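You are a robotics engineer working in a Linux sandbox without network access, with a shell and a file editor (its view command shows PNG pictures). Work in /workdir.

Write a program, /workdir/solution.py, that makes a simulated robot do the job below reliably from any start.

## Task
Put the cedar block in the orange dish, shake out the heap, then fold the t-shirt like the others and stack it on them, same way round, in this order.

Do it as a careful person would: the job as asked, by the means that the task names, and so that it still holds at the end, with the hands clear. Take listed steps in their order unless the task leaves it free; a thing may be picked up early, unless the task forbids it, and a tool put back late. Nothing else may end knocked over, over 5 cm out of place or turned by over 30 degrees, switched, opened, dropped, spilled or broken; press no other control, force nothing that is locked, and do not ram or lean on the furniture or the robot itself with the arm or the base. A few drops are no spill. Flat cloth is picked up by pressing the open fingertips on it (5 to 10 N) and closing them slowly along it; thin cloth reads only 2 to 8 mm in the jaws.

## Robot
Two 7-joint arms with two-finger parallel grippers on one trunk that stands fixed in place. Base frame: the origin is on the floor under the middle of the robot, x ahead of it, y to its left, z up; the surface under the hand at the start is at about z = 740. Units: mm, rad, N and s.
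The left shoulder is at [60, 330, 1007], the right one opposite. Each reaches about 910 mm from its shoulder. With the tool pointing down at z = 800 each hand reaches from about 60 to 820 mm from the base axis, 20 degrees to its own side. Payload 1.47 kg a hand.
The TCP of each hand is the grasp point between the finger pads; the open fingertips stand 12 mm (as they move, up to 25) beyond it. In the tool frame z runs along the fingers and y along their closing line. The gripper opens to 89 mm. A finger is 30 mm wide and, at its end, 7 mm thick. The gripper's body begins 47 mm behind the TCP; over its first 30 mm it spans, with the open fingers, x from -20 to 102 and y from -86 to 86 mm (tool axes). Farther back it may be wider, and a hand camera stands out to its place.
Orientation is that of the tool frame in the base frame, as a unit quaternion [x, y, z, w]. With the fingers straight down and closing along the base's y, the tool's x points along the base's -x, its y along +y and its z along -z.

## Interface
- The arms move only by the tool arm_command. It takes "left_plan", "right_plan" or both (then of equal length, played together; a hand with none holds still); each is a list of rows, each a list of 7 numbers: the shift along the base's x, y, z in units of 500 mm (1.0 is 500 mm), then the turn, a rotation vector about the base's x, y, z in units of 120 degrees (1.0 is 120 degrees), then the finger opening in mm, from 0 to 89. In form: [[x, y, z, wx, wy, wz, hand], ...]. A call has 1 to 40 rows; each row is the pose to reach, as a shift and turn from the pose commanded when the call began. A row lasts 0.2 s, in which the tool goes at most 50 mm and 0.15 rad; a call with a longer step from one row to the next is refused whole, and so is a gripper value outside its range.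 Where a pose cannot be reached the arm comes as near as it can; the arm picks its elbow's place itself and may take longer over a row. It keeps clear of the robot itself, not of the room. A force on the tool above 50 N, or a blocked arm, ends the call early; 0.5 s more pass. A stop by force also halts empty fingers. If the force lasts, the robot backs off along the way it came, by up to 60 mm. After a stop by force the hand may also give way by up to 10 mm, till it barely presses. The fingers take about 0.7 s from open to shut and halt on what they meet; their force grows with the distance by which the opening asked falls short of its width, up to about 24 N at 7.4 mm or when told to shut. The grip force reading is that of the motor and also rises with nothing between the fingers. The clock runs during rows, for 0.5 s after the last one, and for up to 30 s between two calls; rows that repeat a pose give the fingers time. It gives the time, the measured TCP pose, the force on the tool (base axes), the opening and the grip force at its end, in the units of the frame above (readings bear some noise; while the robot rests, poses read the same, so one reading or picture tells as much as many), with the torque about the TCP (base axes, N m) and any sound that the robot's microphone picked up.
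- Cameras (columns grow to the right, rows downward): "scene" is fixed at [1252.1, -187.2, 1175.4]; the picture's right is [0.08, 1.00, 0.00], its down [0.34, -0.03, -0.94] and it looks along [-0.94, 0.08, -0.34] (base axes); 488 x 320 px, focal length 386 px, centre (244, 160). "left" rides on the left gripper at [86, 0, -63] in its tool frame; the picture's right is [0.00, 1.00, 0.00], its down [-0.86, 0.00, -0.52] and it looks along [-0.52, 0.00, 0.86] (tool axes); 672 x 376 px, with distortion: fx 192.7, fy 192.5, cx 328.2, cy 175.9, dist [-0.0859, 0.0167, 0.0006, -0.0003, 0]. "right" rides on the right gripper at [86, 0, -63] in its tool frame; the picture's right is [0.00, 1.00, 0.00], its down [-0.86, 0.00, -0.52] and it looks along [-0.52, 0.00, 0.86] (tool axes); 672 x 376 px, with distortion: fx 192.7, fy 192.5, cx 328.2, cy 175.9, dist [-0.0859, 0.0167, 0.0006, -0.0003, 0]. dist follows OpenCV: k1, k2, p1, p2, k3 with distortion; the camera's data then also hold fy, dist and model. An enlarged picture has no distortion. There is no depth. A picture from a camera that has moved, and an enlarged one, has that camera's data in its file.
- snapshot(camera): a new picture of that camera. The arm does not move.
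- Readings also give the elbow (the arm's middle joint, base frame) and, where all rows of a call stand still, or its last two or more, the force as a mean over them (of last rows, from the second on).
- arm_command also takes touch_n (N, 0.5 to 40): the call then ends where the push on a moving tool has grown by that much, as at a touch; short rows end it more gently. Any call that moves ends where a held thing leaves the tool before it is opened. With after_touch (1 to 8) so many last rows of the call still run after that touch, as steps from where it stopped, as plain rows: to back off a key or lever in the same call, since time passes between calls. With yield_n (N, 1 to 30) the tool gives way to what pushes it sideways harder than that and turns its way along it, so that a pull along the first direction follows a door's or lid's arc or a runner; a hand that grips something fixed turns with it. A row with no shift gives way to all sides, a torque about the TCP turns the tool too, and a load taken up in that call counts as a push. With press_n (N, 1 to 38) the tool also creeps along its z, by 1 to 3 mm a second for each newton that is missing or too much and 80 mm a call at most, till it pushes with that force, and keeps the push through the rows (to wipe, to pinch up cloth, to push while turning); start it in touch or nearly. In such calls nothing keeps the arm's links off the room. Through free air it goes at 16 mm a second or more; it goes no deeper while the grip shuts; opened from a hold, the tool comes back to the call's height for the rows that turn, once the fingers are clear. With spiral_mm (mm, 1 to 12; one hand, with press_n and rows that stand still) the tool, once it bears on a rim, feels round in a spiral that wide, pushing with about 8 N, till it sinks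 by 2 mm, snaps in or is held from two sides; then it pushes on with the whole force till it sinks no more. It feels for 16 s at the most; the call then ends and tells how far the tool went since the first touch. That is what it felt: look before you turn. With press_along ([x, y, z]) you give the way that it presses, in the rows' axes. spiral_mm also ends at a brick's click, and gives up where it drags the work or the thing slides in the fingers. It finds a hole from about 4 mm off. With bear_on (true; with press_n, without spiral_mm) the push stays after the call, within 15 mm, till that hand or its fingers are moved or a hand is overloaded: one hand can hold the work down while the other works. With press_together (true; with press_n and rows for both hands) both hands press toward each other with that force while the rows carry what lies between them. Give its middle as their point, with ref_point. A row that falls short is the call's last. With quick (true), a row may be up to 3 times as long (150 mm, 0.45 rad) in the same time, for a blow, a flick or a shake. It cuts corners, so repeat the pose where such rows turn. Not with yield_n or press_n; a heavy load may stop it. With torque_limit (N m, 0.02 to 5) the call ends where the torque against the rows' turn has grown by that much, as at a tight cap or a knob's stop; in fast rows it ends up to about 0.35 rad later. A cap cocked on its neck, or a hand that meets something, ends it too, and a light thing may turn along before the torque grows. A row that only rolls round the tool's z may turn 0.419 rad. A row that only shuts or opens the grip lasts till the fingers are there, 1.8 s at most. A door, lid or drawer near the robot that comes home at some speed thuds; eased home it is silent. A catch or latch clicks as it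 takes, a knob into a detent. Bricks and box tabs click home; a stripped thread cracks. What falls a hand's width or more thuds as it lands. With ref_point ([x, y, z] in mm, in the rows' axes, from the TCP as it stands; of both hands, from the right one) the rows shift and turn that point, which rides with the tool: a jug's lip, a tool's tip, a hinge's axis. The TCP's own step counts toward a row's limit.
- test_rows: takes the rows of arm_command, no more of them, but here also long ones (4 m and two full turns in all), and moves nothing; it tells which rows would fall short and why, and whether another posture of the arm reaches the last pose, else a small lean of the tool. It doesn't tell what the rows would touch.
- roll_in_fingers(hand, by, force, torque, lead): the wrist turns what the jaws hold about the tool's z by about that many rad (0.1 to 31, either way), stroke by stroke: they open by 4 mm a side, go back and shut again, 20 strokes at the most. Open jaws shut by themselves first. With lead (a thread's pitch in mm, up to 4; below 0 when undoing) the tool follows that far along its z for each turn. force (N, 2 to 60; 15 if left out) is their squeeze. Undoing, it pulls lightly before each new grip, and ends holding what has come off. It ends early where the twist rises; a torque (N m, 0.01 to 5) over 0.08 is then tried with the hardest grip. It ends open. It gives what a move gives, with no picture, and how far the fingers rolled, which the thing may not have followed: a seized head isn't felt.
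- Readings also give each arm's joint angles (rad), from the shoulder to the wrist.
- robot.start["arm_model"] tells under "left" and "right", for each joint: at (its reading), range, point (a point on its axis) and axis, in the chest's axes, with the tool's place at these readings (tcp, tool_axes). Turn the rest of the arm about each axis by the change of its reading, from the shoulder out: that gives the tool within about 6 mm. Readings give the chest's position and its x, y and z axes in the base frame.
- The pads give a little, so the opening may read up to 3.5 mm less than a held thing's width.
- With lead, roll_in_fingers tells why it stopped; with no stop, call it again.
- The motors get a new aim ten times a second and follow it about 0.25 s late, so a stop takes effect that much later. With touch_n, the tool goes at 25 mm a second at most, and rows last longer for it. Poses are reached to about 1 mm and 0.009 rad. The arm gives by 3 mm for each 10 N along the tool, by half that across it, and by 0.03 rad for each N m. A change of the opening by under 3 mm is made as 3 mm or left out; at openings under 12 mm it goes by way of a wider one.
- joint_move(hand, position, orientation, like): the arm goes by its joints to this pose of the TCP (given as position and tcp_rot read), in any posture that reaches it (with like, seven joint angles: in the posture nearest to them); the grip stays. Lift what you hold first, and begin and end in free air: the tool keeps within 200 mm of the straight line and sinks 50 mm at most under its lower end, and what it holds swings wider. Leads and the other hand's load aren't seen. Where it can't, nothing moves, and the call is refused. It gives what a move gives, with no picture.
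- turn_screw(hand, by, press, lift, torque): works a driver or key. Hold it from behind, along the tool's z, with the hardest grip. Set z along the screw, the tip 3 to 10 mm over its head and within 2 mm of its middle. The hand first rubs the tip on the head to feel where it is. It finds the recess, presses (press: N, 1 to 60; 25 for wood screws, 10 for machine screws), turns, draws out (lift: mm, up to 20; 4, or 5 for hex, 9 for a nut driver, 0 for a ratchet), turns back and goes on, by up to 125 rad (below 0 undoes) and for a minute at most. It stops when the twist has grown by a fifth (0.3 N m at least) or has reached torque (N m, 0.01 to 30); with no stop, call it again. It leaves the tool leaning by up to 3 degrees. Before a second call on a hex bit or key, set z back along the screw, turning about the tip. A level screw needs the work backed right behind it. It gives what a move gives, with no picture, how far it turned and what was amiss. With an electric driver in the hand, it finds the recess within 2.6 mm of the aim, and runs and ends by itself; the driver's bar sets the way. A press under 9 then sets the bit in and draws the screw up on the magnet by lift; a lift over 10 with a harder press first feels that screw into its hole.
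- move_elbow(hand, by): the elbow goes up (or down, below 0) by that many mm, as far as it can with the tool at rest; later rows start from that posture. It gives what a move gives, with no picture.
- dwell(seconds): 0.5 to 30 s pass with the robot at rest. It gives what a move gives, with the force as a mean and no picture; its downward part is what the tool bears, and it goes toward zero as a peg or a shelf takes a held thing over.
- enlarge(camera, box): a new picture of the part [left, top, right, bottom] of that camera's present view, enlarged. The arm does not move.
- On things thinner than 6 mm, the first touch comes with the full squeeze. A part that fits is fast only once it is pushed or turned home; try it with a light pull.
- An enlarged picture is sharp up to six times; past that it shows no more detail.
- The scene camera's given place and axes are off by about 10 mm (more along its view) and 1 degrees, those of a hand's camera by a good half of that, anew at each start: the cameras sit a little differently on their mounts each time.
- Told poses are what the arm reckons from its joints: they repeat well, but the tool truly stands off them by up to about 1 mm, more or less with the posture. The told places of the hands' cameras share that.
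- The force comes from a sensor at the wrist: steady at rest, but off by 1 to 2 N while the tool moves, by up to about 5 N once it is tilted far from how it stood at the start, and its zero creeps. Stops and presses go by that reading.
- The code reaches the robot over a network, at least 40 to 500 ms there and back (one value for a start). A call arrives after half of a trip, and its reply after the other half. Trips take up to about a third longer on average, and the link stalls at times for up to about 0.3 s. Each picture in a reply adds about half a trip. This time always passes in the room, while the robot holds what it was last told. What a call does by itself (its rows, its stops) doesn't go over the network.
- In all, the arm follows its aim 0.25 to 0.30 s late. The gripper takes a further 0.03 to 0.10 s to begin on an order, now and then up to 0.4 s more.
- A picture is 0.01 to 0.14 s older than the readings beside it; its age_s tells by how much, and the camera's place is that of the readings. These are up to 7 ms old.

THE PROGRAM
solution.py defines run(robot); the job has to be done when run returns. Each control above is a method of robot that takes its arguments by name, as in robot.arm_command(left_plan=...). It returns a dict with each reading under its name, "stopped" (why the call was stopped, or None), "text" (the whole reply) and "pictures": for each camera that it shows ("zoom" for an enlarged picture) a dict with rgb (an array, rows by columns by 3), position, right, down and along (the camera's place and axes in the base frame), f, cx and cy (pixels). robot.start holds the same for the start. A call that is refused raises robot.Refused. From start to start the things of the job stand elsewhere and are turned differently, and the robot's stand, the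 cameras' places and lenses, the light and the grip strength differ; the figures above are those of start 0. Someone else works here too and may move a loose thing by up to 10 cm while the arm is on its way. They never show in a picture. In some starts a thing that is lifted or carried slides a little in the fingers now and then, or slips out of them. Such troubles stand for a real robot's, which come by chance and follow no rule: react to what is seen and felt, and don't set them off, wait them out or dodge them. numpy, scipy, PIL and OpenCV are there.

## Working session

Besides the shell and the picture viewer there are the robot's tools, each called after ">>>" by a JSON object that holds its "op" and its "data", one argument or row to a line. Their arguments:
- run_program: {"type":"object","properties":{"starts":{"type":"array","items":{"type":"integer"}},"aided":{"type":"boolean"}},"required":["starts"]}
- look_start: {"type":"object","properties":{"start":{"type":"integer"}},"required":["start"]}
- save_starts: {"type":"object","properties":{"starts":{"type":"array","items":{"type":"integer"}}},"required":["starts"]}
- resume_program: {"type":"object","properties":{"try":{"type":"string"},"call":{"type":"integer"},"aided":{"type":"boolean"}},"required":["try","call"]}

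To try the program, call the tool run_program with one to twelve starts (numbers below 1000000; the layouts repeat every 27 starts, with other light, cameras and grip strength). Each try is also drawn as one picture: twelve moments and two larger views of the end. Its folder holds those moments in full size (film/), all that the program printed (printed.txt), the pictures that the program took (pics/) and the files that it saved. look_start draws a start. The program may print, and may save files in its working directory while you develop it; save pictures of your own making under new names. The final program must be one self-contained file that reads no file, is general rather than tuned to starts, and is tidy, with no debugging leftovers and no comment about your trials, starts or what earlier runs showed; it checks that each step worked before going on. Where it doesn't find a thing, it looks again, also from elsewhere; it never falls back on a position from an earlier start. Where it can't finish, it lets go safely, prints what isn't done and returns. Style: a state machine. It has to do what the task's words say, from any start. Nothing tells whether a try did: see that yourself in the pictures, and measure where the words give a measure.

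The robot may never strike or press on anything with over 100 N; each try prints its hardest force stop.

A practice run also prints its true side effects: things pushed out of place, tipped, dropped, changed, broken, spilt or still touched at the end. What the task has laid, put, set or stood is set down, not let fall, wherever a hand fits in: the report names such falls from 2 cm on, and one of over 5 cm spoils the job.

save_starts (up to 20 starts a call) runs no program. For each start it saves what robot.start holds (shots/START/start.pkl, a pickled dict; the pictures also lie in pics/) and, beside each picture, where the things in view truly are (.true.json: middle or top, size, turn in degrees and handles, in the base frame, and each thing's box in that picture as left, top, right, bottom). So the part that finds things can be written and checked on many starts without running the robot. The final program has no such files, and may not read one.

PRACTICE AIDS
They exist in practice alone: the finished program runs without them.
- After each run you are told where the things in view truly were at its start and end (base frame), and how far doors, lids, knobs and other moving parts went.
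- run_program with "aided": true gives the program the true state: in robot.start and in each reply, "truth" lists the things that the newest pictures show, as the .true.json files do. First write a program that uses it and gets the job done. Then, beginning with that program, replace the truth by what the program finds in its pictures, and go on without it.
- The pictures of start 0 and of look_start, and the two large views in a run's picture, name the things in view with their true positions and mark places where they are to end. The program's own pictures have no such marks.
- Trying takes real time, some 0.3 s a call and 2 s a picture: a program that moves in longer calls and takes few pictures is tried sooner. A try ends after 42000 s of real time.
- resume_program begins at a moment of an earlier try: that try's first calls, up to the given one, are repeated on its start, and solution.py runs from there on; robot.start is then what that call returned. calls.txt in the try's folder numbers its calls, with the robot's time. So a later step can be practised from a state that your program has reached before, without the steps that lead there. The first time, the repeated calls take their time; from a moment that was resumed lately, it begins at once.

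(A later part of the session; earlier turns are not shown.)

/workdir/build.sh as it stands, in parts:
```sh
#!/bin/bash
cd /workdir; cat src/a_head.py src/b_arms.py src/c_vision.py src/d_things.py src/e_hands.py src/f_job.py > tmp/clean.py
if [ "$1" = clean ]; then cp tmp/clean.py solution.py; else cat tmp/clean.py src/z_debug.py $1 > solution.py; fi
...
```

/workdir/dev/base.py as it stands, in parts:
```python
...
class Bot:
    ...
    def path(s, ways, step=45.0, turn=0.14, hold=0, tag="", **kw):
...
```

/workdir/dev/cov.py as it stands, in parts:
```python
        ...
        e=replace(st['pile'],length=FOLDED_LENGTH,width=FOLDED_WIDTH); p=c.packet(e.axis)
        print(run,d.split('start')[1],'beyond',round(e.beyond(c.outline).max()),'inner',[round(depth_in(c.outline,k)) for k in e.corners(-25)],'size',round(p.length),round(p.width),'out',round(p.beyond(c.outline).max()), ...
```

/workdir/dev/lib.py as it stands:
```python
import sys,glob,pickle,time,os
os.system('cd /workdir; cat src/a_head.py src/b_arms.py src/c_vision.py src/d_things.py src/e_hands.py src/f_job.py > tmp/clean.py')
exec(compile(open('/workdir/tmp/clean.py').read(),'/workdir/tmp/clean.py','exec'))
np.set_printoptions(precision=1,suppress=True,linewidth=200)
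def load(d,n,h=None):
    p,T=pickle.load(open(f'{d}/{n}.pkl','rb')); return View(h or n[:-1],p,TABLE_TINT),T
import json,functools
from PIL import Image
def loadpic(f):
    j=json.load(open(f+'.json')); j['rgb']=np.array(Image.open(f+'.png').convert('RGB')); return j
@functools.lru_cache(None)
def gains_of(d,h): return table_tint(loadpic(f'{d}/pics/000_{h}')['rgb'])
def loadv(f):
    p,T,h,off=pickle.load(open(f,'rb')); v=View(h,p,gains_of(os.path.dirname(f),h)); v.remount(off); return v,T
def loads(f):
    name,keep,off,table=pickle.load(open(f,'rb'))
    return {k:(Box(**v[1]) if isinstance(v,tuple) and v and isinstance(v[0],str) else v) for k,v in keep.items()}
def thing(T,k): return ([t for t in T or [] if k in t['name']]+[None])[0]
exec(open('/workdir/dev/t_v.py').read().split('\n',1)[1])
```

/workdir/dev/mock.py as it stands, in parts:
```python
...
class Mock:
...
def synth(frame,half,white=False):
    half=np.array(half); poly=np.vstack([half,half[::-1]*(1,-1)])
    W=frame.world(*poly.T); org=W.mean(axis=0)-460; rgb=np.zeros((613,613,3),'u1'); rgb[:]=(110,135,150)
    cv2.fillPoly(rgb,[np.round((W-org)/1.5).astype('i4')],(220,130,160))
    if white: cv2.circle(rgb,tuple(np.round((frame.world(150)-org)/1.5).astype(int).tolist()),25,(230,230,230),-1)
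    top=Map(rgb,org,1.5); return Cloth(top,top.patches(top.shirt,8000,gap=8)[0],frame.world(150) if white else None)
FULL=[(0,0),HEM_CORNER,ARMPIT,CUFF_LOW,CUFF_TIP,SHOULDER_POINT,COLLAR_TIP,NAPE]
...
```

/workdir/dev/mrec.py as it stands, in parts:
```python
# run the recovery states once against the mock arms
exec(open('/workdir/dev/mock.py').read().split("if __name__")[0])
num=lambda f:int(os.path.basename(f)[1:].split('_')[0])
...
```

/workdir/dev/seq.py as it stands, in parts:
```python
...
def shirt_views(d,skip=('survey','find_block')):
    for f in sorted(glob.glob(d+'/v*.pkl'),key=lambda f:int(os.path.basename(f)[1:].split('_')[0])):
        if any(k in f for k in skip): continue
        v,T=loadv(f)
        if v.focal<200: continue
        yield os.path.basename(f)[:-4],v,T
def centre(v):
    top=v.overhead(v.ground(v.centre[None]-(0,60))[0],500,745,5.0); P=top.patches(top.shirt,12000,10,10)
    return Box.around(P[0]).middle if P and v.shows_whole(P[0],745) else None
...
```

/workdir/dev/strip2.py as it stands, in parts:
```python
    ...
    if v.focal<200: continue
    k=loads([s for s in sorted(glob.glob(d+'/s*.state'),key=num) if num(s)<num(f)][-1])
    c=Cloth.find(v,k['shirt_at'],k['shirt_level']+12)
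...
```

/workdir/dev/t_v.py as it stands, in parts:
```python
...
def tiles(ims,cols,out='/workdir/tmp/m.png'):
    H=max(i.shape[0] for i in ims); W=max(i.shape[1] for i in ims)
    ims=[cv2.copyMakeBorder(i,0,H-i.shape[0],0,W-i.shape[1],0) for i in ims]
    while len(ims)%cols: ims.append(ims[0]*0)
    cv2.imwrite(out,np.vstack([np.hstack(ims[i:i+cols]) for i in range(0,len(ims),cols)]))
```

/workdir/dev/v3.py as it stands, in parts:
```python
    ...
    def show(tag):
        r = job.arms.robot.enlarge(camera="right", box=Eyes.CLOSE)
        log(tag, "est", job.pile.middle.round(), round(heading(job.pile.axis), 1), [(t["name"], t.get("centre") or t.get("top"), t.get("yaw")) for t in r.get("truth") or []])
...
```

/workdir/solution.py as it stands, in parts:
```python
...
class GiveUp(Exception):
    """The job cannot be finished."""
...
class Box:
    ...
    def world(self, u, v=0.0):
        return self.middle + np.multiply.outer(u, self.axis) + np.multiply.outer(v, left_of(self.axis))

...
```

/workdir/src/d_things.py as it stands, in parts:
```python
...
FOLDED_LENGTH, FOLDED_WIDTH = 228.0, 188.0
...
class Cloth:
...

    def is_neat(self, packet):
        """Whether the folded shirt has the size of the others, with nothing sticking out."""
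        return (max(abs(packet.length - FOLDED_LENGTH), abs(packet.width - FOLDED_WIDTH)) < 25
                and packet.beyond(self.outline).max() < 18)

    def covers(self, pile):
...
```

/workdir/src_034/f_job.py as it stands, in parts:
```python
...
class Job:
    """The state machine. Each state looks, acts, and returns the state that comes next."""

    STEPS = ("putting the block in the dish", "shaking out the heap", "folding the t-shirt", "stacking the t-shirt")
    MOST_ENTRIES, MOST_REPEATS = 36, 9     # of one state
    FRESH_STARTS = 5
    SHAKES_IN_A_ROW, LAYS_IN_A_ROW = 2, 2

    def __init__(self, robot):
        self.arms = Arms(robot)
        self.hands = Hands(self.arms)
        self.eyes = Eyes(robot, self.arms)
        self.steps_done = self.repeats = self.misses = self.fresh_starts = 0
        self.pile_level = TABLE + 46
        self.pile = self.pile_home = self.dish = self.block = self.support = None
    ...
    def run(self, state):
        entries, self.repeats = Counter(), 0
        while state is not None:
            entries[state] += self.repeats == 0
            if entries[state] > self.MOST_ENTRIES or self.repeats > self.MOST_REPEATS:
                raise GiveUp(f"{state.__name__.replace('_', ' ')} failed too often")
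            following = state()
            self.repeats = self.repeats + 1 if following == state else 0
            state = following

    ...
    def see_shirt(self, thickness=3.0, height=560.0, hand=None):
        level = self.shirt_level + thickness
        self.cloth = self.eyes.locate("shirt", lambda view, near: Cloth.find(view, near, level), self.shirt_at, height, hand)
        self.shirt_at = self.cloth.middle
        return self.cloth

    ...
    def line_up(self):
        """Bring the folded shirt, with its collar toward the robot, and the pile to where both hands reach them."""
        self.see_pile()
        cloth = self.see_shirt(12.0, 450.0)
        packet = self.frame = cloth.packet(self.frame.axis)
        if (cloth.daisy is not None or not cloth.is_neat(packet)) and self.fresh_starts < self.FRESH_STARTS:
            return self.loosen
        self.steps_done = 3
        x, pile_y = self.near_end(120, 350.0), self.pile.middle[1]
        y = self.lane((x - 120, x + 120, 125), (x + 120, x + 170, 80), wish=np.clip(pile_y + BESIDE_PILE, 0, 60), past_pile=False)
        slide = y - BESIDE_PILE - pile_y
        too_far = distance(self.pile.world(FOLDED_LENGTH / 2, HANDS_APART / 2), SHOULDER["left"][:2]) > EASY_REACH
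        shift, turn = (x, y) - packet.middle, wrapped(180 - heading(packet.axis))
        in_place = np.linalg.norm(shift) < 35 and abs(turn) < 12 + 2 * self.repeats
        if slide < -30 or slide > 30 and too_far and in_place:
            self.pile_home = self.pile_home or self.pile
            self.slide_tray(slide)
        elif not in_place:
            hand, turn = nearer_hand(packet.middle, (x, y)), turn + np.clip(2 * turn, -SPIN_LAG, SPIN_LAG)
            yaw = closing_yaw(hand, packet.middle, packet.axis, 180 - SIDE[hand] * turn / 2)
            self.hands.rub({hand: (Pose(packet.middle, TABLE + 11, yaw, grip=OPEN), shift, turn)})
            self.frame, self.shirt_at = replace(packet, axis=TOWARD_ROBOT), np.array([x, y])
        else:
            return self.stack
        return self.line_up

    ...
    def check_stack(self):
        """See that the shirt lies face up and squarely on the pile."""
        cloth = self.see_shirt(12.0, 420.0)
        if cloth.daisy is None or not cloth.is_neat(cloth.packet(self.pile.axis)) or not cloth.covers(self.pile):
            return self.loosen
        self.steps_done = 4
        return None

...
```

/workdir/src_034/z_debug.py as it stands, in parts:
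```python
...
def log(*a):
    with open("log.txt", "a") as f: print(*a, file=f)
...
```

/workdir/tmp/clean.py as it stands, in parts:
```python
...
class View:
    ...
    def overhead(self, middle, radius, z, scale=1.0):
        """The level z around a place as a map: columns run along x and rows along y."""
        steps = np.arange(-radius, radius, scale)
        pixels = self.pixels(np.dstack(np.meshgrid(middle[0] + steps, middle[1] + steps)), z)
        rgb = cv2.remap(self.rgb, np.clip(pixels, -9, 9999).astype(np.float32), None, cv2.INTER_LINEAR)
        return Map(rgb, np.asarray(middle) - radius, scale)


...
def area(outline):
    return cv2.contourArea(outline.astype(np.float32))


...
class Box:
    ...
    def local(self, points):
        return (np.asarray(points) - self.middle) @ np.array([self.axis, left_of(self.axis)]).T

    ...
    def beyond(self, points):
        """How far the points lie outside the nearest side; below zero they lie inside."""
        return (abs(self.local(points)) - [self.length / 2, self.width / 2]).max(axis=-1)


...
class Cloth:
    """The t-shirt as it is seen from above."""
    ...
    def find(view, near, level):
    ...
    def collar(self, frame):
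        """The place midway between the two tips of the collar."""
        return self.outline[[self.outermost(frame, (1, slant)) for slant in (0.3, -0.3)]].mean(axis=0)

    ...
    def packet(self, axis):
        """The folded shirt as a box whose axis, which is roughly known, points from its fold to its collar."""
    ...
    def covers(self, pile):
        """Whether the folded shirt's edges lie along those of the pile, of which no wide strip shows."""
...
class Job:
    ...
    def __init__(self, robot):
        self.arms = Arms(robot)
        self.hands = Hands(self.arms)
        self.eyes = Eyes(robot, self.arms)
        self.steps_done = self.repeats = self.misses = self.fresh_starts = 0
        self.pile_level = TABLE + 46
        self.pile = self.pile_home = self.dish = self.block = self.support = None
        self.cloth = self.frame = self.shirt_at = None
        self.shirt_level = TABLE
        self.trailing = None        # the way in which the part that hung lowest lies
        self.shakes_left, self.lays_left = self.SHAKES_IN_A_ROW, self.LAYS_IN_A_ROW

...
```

View /workdir/tmp/m.png

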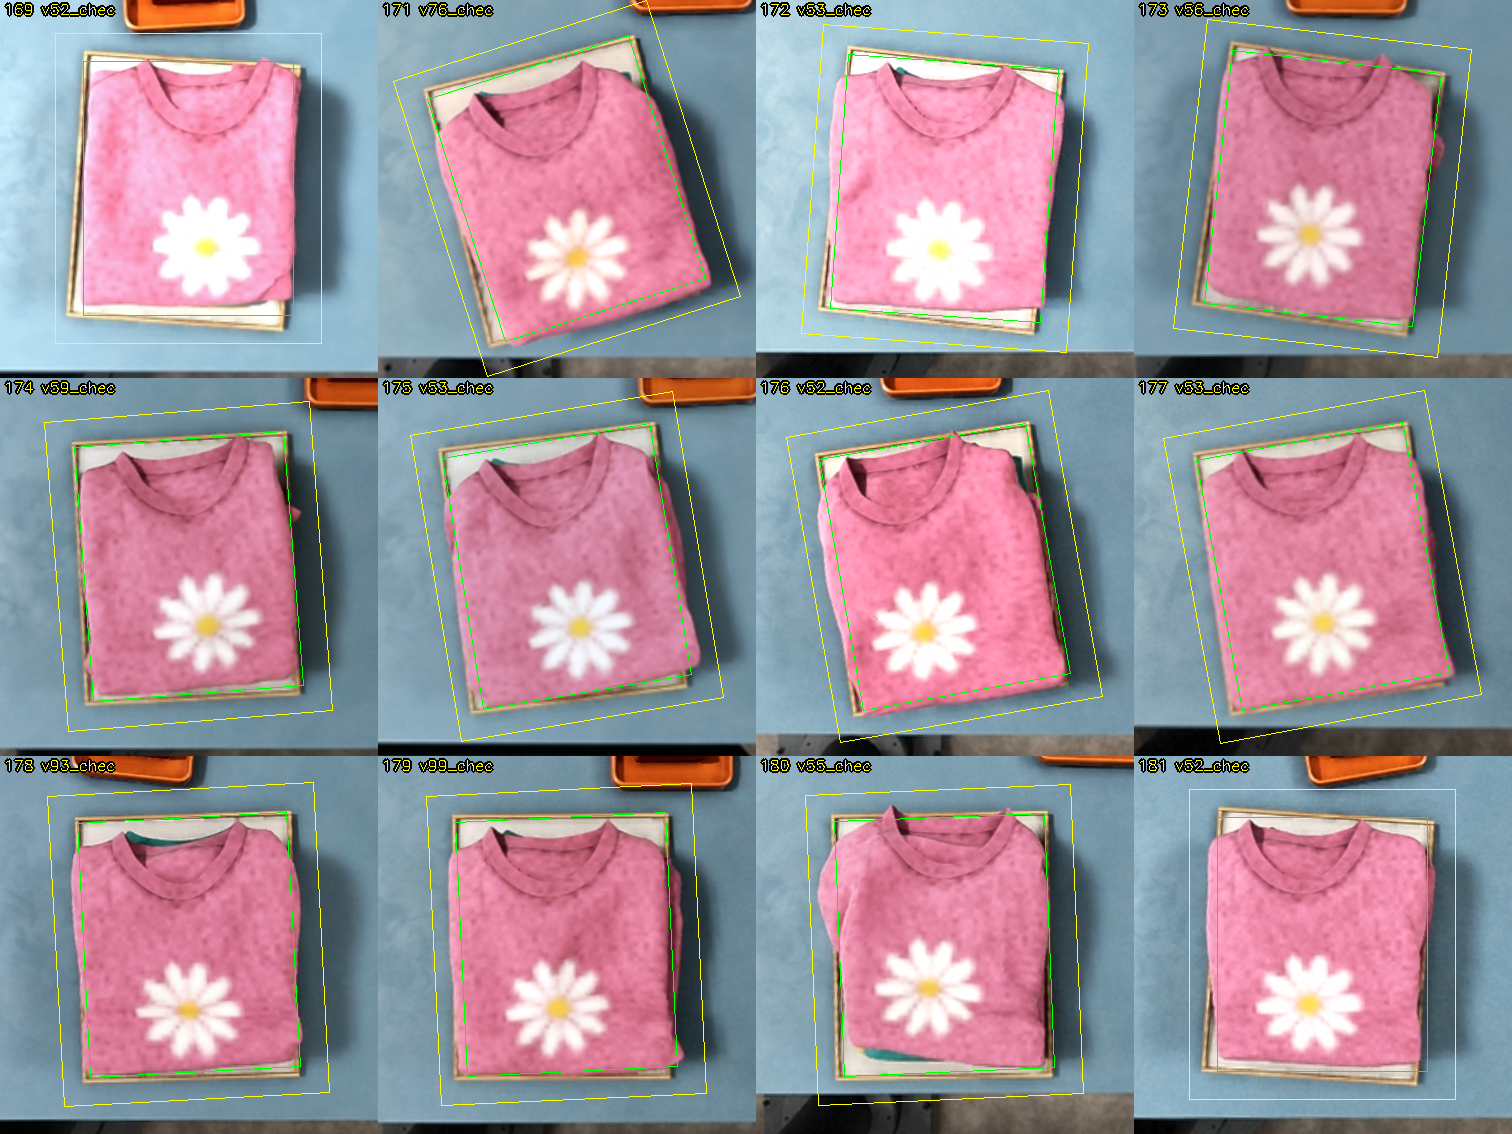

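```bash
cd /workdir; cat dev/fin.py; cat dev/seq.py; cat dev/out.py; cat dev/zm.py; grep -h packet runs/034_start178/log.txt runs/034_start179/log.txt runs/034_start176/log.txt runs/034_start180/log.txt
```

```text
# fin.py run starts: close views on the pile with the pile's true rectangle (green) and +25 (yellow)
exec(open('/workdir/dev/seq.py').read().split("if __name__")[0])
run=sys.argv[1]; ims=[]; COLS=int(os.environ.get('COLS',5)); N=int(os.environ.get('N',5))
for s in sys.argv[2:]:
    d=f'runs/{run}_start{s}'; V=[x for x in shirt_views(d) if any(k in x[0] for k in os.environ.get('PAT','check_stack').split(','))]
    if not V: continue
    st=loads(sorted(glob.glob(d+'/s*check_stack.state'),key=lambda f:int(os.path.basename(f)[1:].split('_')[0]))[-1]); pile=st['pile']; row=[]
    for n,v,T in (V if len(V)<=N else V[:N-1]+V[-1:]):
        top=v.overhead(pile.middle,170,795,0.9); im=top.rgb.copy()
        for m,c in ((0,(0,255,0)),(25,(255,255,0))):
            cv2.polylines(im,[np.round((Box(pile.middle,pile.axis,229,189).corners(m)-top.origin)/top.scale).astype('i4')],True,c,1)
        top.rgb=im; t=thing(T,'pink')
        row.append(show(top,txt=f"{s} {n[:8]} "+(f"{t.get('size')} z{t['top_z']:.0f}" if t else '')))
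    ims+=row+([np.zeros((10,10,3),'u1')]*(-len(row)%COLS) if N>1 else [])
tiles(ims,COLS)
# usage: seq.py run starts... : overhead shirt views in order
exec(open('/workdir/dev/lib.py').read())
def shirt_views(d,skip=('survey','find_block')):
    for f in sorted(glob.glob(d+'/v*.pkl'),key=lambda f:int(os.path.basename(f)[1:].split('_')[0])):
        if any(k in f for k in skip): continue
        v,T=loadv(f)
        if v.focal<200: continue
        yield os.path.basename(f)[:-4],v,T
def centre(v):
    top=v.overhead(v.ground(v.centre[None]-(0,60))[0],500,745,5.0); P=top.patches(top.shirt,12000,10,10)
    return Box.around(P[0]).middle if P and v.shows_whole(P[0],745) else None
if __name__=='__main__':
    run=sys.argv[1]; pat=os.environ.get('PAT','').split(','); N=int(os.environ.get('N',6)); sc=float(os.environ.get('SC',2)); R=float(os.environ.get('R',270)); ims=[]; COLS=int(os.environ.get('COLS',N))
    for s in sys.argv[2:]:
        row=[]
        for n,v,T in shirt_views(f'runs/{run}_start{s}'):
            if not any(p in n for p in pat): continue
            c=centre(v)
            if c is None: continue
            row.append(show(v.overhead(c,R,float(os.environ.get('Z',745)),sc),txt=f'{s} {n}'))
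        row=row[int(os.environ.get('SKIP',0)):][:N]
        ims+=row+[np.zeros((10,10,3),'u1')]*(-len(row)%COLS)
    tiles(ims,COLS)
# out.py run start:views ; found outline on overhead map
exec(open('/workdir/dev/seq.py').read().split("if __name__")[0])
ims=[]
for a in sys.argv[2:]:
    s,vs=a.split(':')
    for k in vs.split(','):
        f=glob.glob(f'runs/{sys.argv[1]}_start{s}/v{k}_*.pkl')[0]; v,T=loadv(f); near=v.ground(v.centre[None]-(0,60))[0]
        c=Cloth.find(v,near,745); m=v.overhead(c.middle if c else near,300,745,1.35)
        ims.append(show(m,lines=[(c.outline,(0,0,0))] if c else [],pts=[(c.daisy,(255,0,0))] if c and c.daisy is not None else [],txt=f'{s} v{k} {v.hand}'))
tiles(ims,4)
# usage: zm.py run start:view[,view] ... ; close views of the upper half, R and SC by env
exec(open('/workdir/dev/seq.py').read().split("if __name__")[0])
ims=[]; R=float(os.environ.get('R',150)); sc=float(os.environ.get('SC',0.7)); off=np.array(eval(os.environ.get('OFF','(0,0)')))
for a in sys.argv[2:]:
    s,vs=a.split(':'); c=None
    for k in vs.split(','):
        f=glob.glob(f'runs/{sys.argv[1]}_start{s}/v{k}_*.pkl')[0]; v,T=loadv(f)
        if c is None or os.environ.get('EACH'): c=centre(v)+off
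        ims.append(show(v.overhead(c,R,float(os.environ.get('Z',745)),sc),txt=f'{s} v{k}'))
tiles(ims,int(os.environ.get('COLS',4)))
  packet [568.   7.] -0.7 224 188 out 3
  packet [349. -10.] 178.0 221 188 out 2
  packet [ 410. -377.] 5.7 221 203 out 17
  packet [560.   8.] -1.8 221 187 out 6
  packet [348.  -5.] 173.7 219 187 out 3
  packet [ 403. -375.] 3.1 219 198 out 5
  packet [609.  20.] 8.8 225 163 out 6
  packet [611.  15.] 1.8 219 191 out 10
  packet [391.  13.] 177.4 223 195 out 3
  packet [391.  12.] 177.5 223 195 out 3
  packet [ 458. -271.] 0.8 224 206 out 3
  packet [662. 180.] -0.2 223 181 out 5
  packet [441.  28.] 169.7 225 177 out 6
  packet [ 494. -228.] 8.7 241 194 out 7
  packet [606.  35.] -1.7 219 178 out 6
  packet [395.  -7.] 174.4 219 174 out 6
  packet [396.  -8.] 174.5 219 174 out 5
  packet [ 442. -268.] -2.3 227 193 out 14
```

```bash
cd /workdir; cat > dev/pre.py <<'EOF'
# pre.py run:start ... : the views from the flat shirt to the first stack
exec(open('/workdir/dev/seq.py').read().split("if __name__")[0])
ims=[]
for a in sys.argv[1:]:
    run,s=a.split(':'); V=list(shirt_views(f'runs/{run}_start{s}')); row=[]
    end=[i for i,x in enumerate(V) if 'check_stack' in x[0] or 'loosen' in x[0]][0]; V=V[:end+1]
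    fs=[i for i,x in enumerate(V) if 'fold_sides' in x[0]]
    for i in [fs[0]-1]+fs[-4:]+[i for i,x in enumerate(V) if 'line_up' in x[0] and centre(x[1]) is not None][-1:]+[end]:
        n,v,T=V[i]; c=centre(v)
        if c is None: row.append(np.zeros((10,10,3),'u1')); continue
        big=i<=fs[-1]; row.append(show(v.overhead(c,265 if big else 160,790 if 'check' in n else 745,2.2 if big else 1.33),txt=f'{s} {n[:8]}'))
    ims+=row
tiles(ims,7)
EOF
python3 dev/pre.py 034:178 034:180 027:165 034:179 034:176
```

```text
(no output)
```

View /workdir/tmp/m.png

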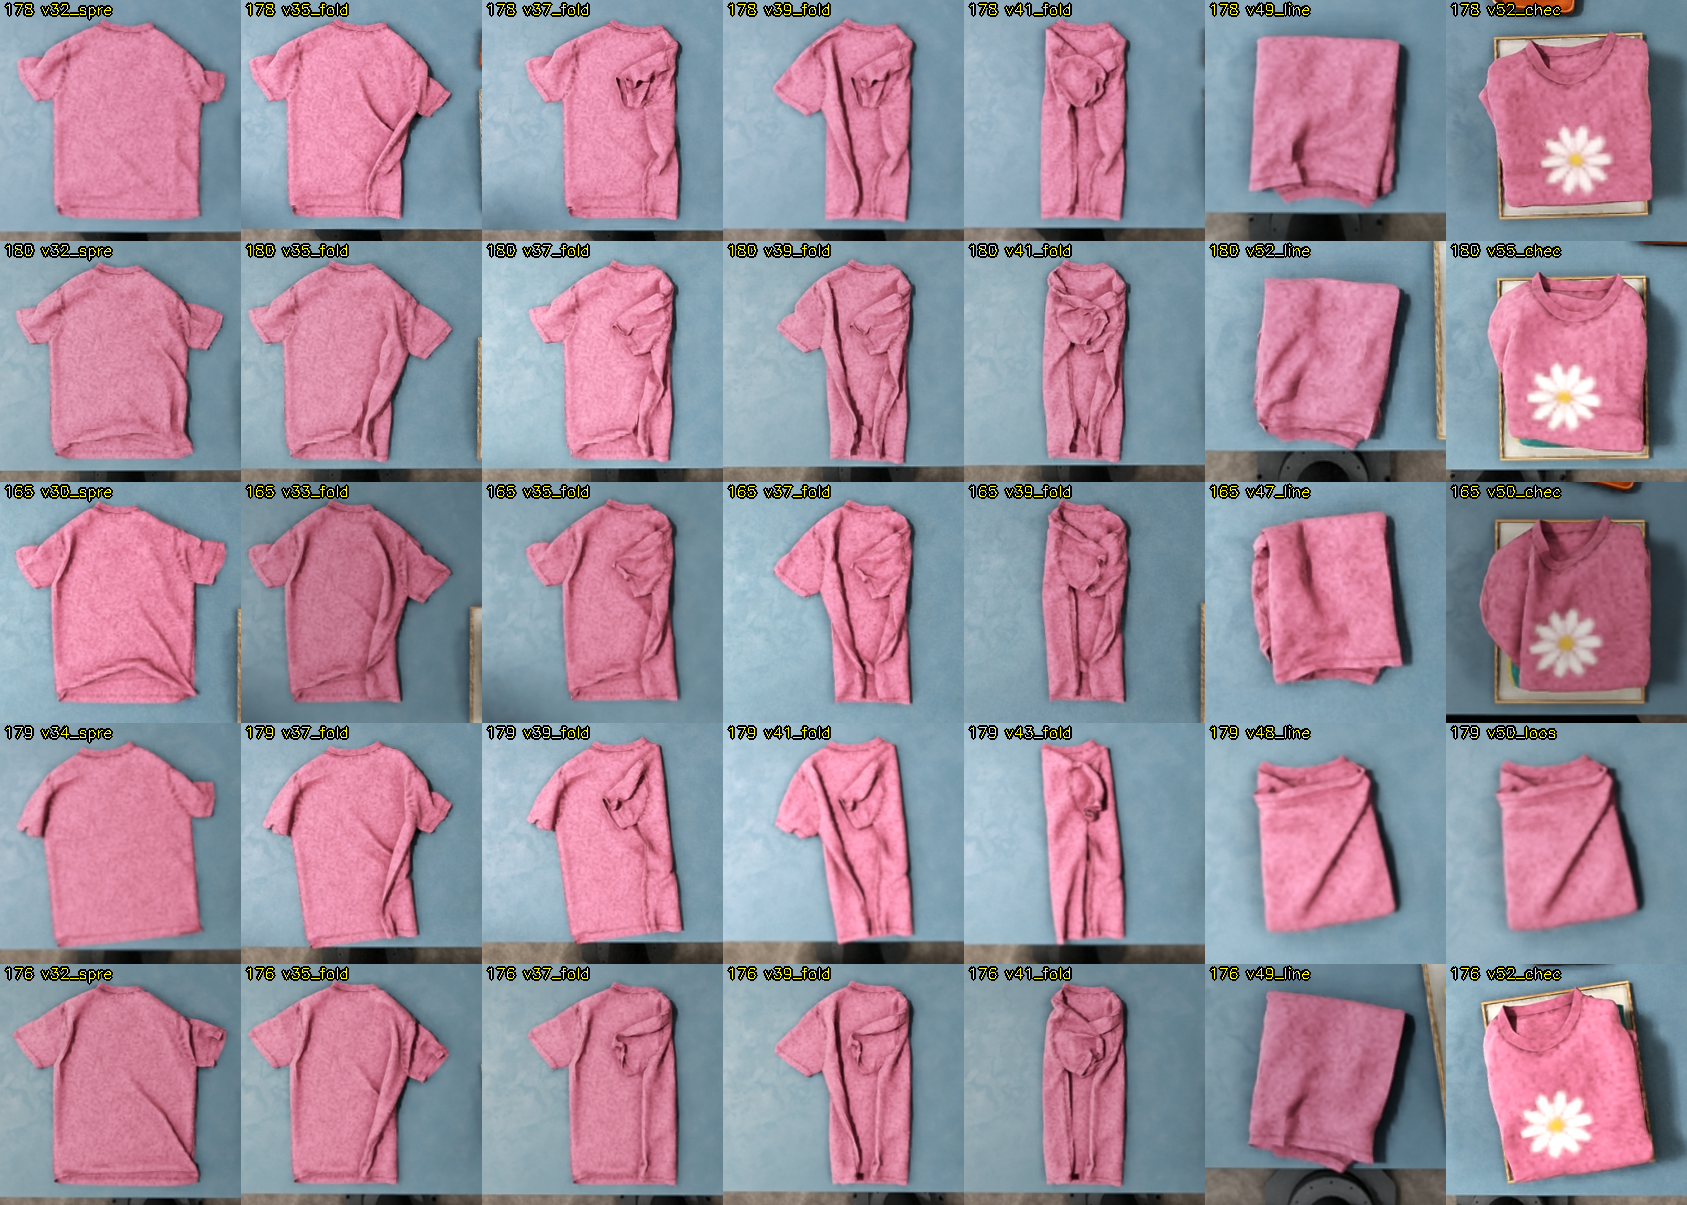

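```bash
cd /workdir; cat > dev/dist.py <<'EOF'
exec(open('/workdir/dev/lib.py').read())
import re
num=lambda f:int(os.path.basename(f)[1:].split('_')[0])
rows=[]
for f in sorted(glob.glob('runs/02[5-7]_start*/v*_check_stack.pkl')+glob.glob('runs/034_start*/v*_check_stack.pkl')):
    d=os.path.dirname(f); v,T=loadv(f)
    if v.focal<200: continue
    k=loads([s for s in sorted(glob.glob(d+'/s*.state'),key=num) if num(s)<num(f)][-1])
    c=Cloth.find(v,k['shirt_at'],k['shirt_level']+12)
    if not c: continue
    p=c.packet(k['pile'].axis)
    rows.append((d[-3:],round(p.beyond(c.outline).max()),round(p.local(c.collar(p))[1]),None if c.daisy is None else round(p.local(c.daisy)[1]),round(p.length),round(p.width),round(area(c.outline)/p.length/p.width,3),int(c.covers(k['pile']))))
print('start out collar daisy len wid fill covers')
for r in sorted(rows,key=lambda r:-r[1]): print(*r,end=' | ')
pre=[]
for f in glob.glob('runs/02[5-7]_start*/log.txt')+glob.glob('runs/034_start*/log.txt'):
    st=''
    for l in open(f):
        if l.startswith('=='): st=l.split()[1]
        if 'packet' in l and st=='line_up': pre.append((int(l.split()[-1]),f[-11:-8]))
print(); print(len(pre),sorted(pre,reverse=True)[:16])
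EOF
python3 dev/dist.py
```

```text
start out collar daisy len wid fill covers
178 17 -9 1 221 203 0.945 0 | 144 14 -1 -1 234 207 0.93 1 | 180 14 -3 7 227 193 0.917 1 | 136 10 12 2 229 189 0.934 1 | 147 10 14 3 236 200 0.913 1 | 174 10 -1 -12 223 189 0.927 1 | 149 9 9 18 226 190 0.925 1 | 165 9 -15 7 229 215 0.874 0 | 173 9 15 4 237 191 0.932 1 | 138 8 7 0 234 204 0.91 1 | 140 8 8 7 218 194 0.955 1 | 145 8 10 12 226 186 0.961 1 | 158 8 10 -1 220 189 0.941 1 | 159 8 -2 -3 220 188 0.937 1 | 170 8 13 -2 223 198 0.928 1 | 181 8 -6 4 219 193 0.94 1 | 143 7 10 19 212 183 0.903 0 | 176 7 15 20 241 194 0.915 1 | 177 7 9 5 231 202 0.936 1 | 137 6 1 16 220 194 0.938 1 | 153 6 9 4 229 202 0.934 1 | 162 6 14 10 223 202 0.93 1 | 163 6 -4 0 226 203 0.923 1 | 164 6 9 1 220 198 0.947 1 | 169 6 5 -16 221 190 0.947 1 | 146 5 -2 9 220 209 0.938 1 | 150 5 -5 9 217 196 0.929 1 | 151 5 9 5 222 202 0.925 1 | 161 5 -5 6 218 186 0.931 1 | 166 5 8 13 227 201 0.914 1 | 168 5 11 2 224 188 0.931 1 | 171 5 6 11 232 201 0.931 1 | 172 5 3 0 219 198 0.949 1 | 178 5 1 2 219 198 0.931 1 | 154 4 11 1 224 198 0.938 1 | 160 4 10 11 223 202 0.929 1 | 167 4 0 6 224 183 0.945 1 | 165 3 14 9 225 200 0.932 1 | 175 3 4 -2 226 207 0.915 1 | 179 3 14 8 224 206 0.924 1 | 
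110 [(53, '150'), (40, '135'), (35, '147'), (22, '143'), (15, '174'), (11, '174'), (11, '174'), (11, '138'), (10, '179'), (10, '159'), (10, '138'), (9, '175'), (9, '156'), (8, '168'), (8, '160'), (7, '177')]
```

```bash
cd /workdir; python3 - <<'EOF'
def sub(p,a,b):
    s=open(p).read(); assert s.count(a)==1,(p,a); open(p,'w').write(s.replace(a,b))
sub('src/d_things.py','''    def is_neat(self, packet):
        """Whether the folded shirt has the size of the others, with nothing sticking out."""
        return (max(abs(packet.length - FOLDED_LENGTH), abs(packet.width - FOLDED_WIDTH)) < 25
                and packet.beyond(self.outline).max() < 18)
''','''    def is_neat(self, packet, most_out):
        """Whether the folded shirt has the size of the others, with nothing sticking out by more than this."""
        return (max(abs(packet.length - FOLDED_LENGTH), abs(packet.width - FOLDED_WIDTH)) < 25
                and packet.beyond(self.outline).max() < most_out)

    def shows_front(self, packet):
        """Whether the folded shirt lies face up, with its print at the fold and its collar in the middle."""
        return self.daisy is not None and packet.local(self.daisy)[0] < 0 and abs(packet.local(self.collar(packet))[1]) < 25
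''')
sub('src/f_job.py','not cloth.is_neat(packet)) and','not cloth.is_neat(packet, 18.0)) and')
sub('src/f_job.py','''        """See that the shirt lies face up and squarely on the pile."""
        cloth = self.see_shirt(12.0, 420.0)
        if cloth.daisy is None or not cloth.is_neat(cloth.packet(self.pile.axis)) or not cloth.covers(self.pile):
''','''        """See that the shirt lies neatly and squarely on the pile, the same way round as the others."""
        cloth = self.see_shirt(12.0, 420.0)
        packet = cloth.packet(self.pile.axis)
        if not (cloth.shows_front(packet) and cloth.is_neat(packet, 13.0) and cloth.covers(self.pile)):
''')
sub('src/f_job.py','''    FRESH_STARTS = 5
''','''    MOST_SECONDS = 2000.0
    FRESH_STARTS = 5
''')
sub('src/f_job.py','''        entries, self.repeats = Counter(), 0
        while state is not None:
''','''        entries, self.repeats = Counter(), 0
        deadline = self.arms.reply["time"] + self.MOST_SECONDS
        while state is not None:
''')
sub('src/f_job.py','''                raise GiveUp(f"{state.__name__.replace('_', ' ')} failed too often")
''','''                raise GiveUp(f"{state.__name__.replace('_', ' ')} failed too often")
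            if self.arms.reply["time"] > deadline:
                raise GiveUp("the job takes too long")
''')
sub('dev/cov.py',"c.is_neat(p)","c.is_neat(p,13)")
sub('dev/dist.py',"int(c.covers(k['pile']))))","int(c.covers(k['pile'])),int(c.shows_front(p)),int(c.is_neat(p,13))))")
sub('dev/dist.py',"for r in sorted(rows,key=lambda r:-r[1]): print(*r,end=' | ')","print(len(rows),'rejected:',[r for r in rows if not all(r[-3:])])")
sub('dev/mock.py',"frame.world(150) if white else None)","frame.world(-55 if len(half)==5 else 150) if white else None)")
EOF
python3 dev/dist.py; python3 dev/mock.py 0 5 22 2>&1 | cut -c1-420; python3 dev/mrec.py | cut -c1-120
python3 - <<'EOF'
exec(open('/workdir/dev/mock.py').read().split("if __name__")[0])
import io,contextlib
# the driver's ways of giving up, against the mock arms
for name,patch in (('clock',lambda m:setattr(Job,'MOST_SECONDS',-1.0)),('blind',lambda m:(setattr(Job,'MOST_SECONDS',2000.0),setattr(m,'enlarge',lambda camera,box:{'pictures':{'zoom':dict(m.start['pictures'][camera],rgb=np.zeros((376,672,3),'u1'))}})))):
    m=Mock(0); init=Job.__init__
    def hook(self,r,init=init,m=m): init(self,r); m.job=self
    Job.__init__=hook; patch(m); print('--',name); run(m); Job.__init__=init
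EOF
./build.sh clean; rm -rf src_035; cp -r src src_035; grep -n -i -E "truth|open\(|pickle|debug|trial|start [0-9]|TODO|import " solution.py; wc -l solution.py; md5sum solution.py
```

```text
start out collar daisy len wid fill covers
40 rejected: [('143', 7, 10, 19, 212, 183, np.float64(0.903), 0, 1, 1), ('144', 14, -1, -1, 234, 207, np.float64(0.93), 1, 1, 0), ('165', 9, -15, 7, 229, 215, np.float64(0.874), 0, 1, 0), ('178', 17, -9, 1, 221, 203, np.float64(0.945), 0, 1, 0), ('180', 14, -3, 7, 227, 193, np.float64(0.917), 1, 1, 0)]

110 [(53, '150'), (40, '135'), (35, '147'), (22, '143'), (15, '174'), (11, '174'), (11, '174'), (11, '138'), (10, '179'), (10, '159'), (10, '138'), (9, '175'), (9, '156'), (8, '168'), (8, '160'), (7, '177')]
0 22 124 {survey:J7r: 171, lane: (0.0), at: ([354.0, -1.0], [354.0, -265.0], 226)}
5 21 116 {lane: (15.0), at: ([350.0, -0.0], [349.0, -370.0], 0)}
22 23 135 {drag: [-160.0, -300.0], lay_flat:reachr: 14, lane: (330.0), fold_in_half:lowleanr: 42, fold_in_half:reachr: 13, at: ([350.0, 165.0], [335.0, -100.0], -84)}
['survey', 'find_block', 'move_block', 'find_block', 'take_heap', 'take_heap', 'shake_out', 'judge_shirt', 'lay_flat', 'judge_shirt', 'spread_sleeves', 'spread_sleeves', 'fold_sides', 'fold_sides', 'fold_sides', 'fold_sides', 'fold_sides', 'fold_in_half', 'line_up', 'line_up', 'line_up', 'stack', 'check_stack'] {'survey': 27, 'find_block': 19, 'move_block': 18, 'take_heap': 27, 'shake_out': 17, 'judge_shirt': 11, 'la
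136 v52 ['loosen', "{'right': [437.0, -264.0]}", 'lay_trailing', "{'right': [420.0, -143.0]}"] {}
143 v51 ['loosen', "{'left': [484.0, 54.0]}", 'lay_trailing', "{'left': [446.0, 168.0]}"] {}
140 v29 ['take_heap', "{'left': [430.0, 201.0], 'right': [408.0, -234.0]}", 'shake_out', "{'left': [227.0, 333.0], 'righ
140 v40 ['rehang', "{'left': [374.0, 180.0]}", 'lay_trailing', "{'left': [420.0, 368.0]}"] {}
141 v28 ['swap_sides', "{'left': [566.0, -162.0]}", 'lay_trailing', "{'left': [420.0, 328.0]}"] {'swap_sides:J7r': 170}
139 v38 ['lay_flat', "{'left': [337.0, 178.0], 'right': [337.0, -98.0]}"] {}
137 v57 ['rehang', "{'left': [514.0, 102.0]}", 'lay_trailing', "{'left': [445.0, 413.0]}"] {}
135 v93 ['loosen', "{'left': [306.0, 133.0]}", 'lay_trailing', "{'left': [420.0, 263.0]}"] {'loosen:J7r': 171}
-- clock
Stopped: the job takes too long
Stopped: the job takes too long
Not done: putting the block in the dish, shaking out the heap, folding the t-shirt, stacking the t-shirt
-- blind
Stopped: the table is not in view
Not done: putting the block in the dish, shaking out the heap, folding the t-shirt, stacking the t-shirt
5:import math
6:from collections import Counter
7:from dataclasses import dataclass, replace
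9:import cv2
10:import numpy as np
11:from scipy.optimize import least_squares
12:from scipy.spatial import cKDTree
13:from scipy.spatial.transform import Rotation
579:    def lying_open(self):
1166:        self.frame = flat = cloth.lying_open()
1258:        self.frame = self.see_shirt().lying_open()
1385 solution.py
198babab82286bc3ac3d8ed02c4b1788  solution.py
```

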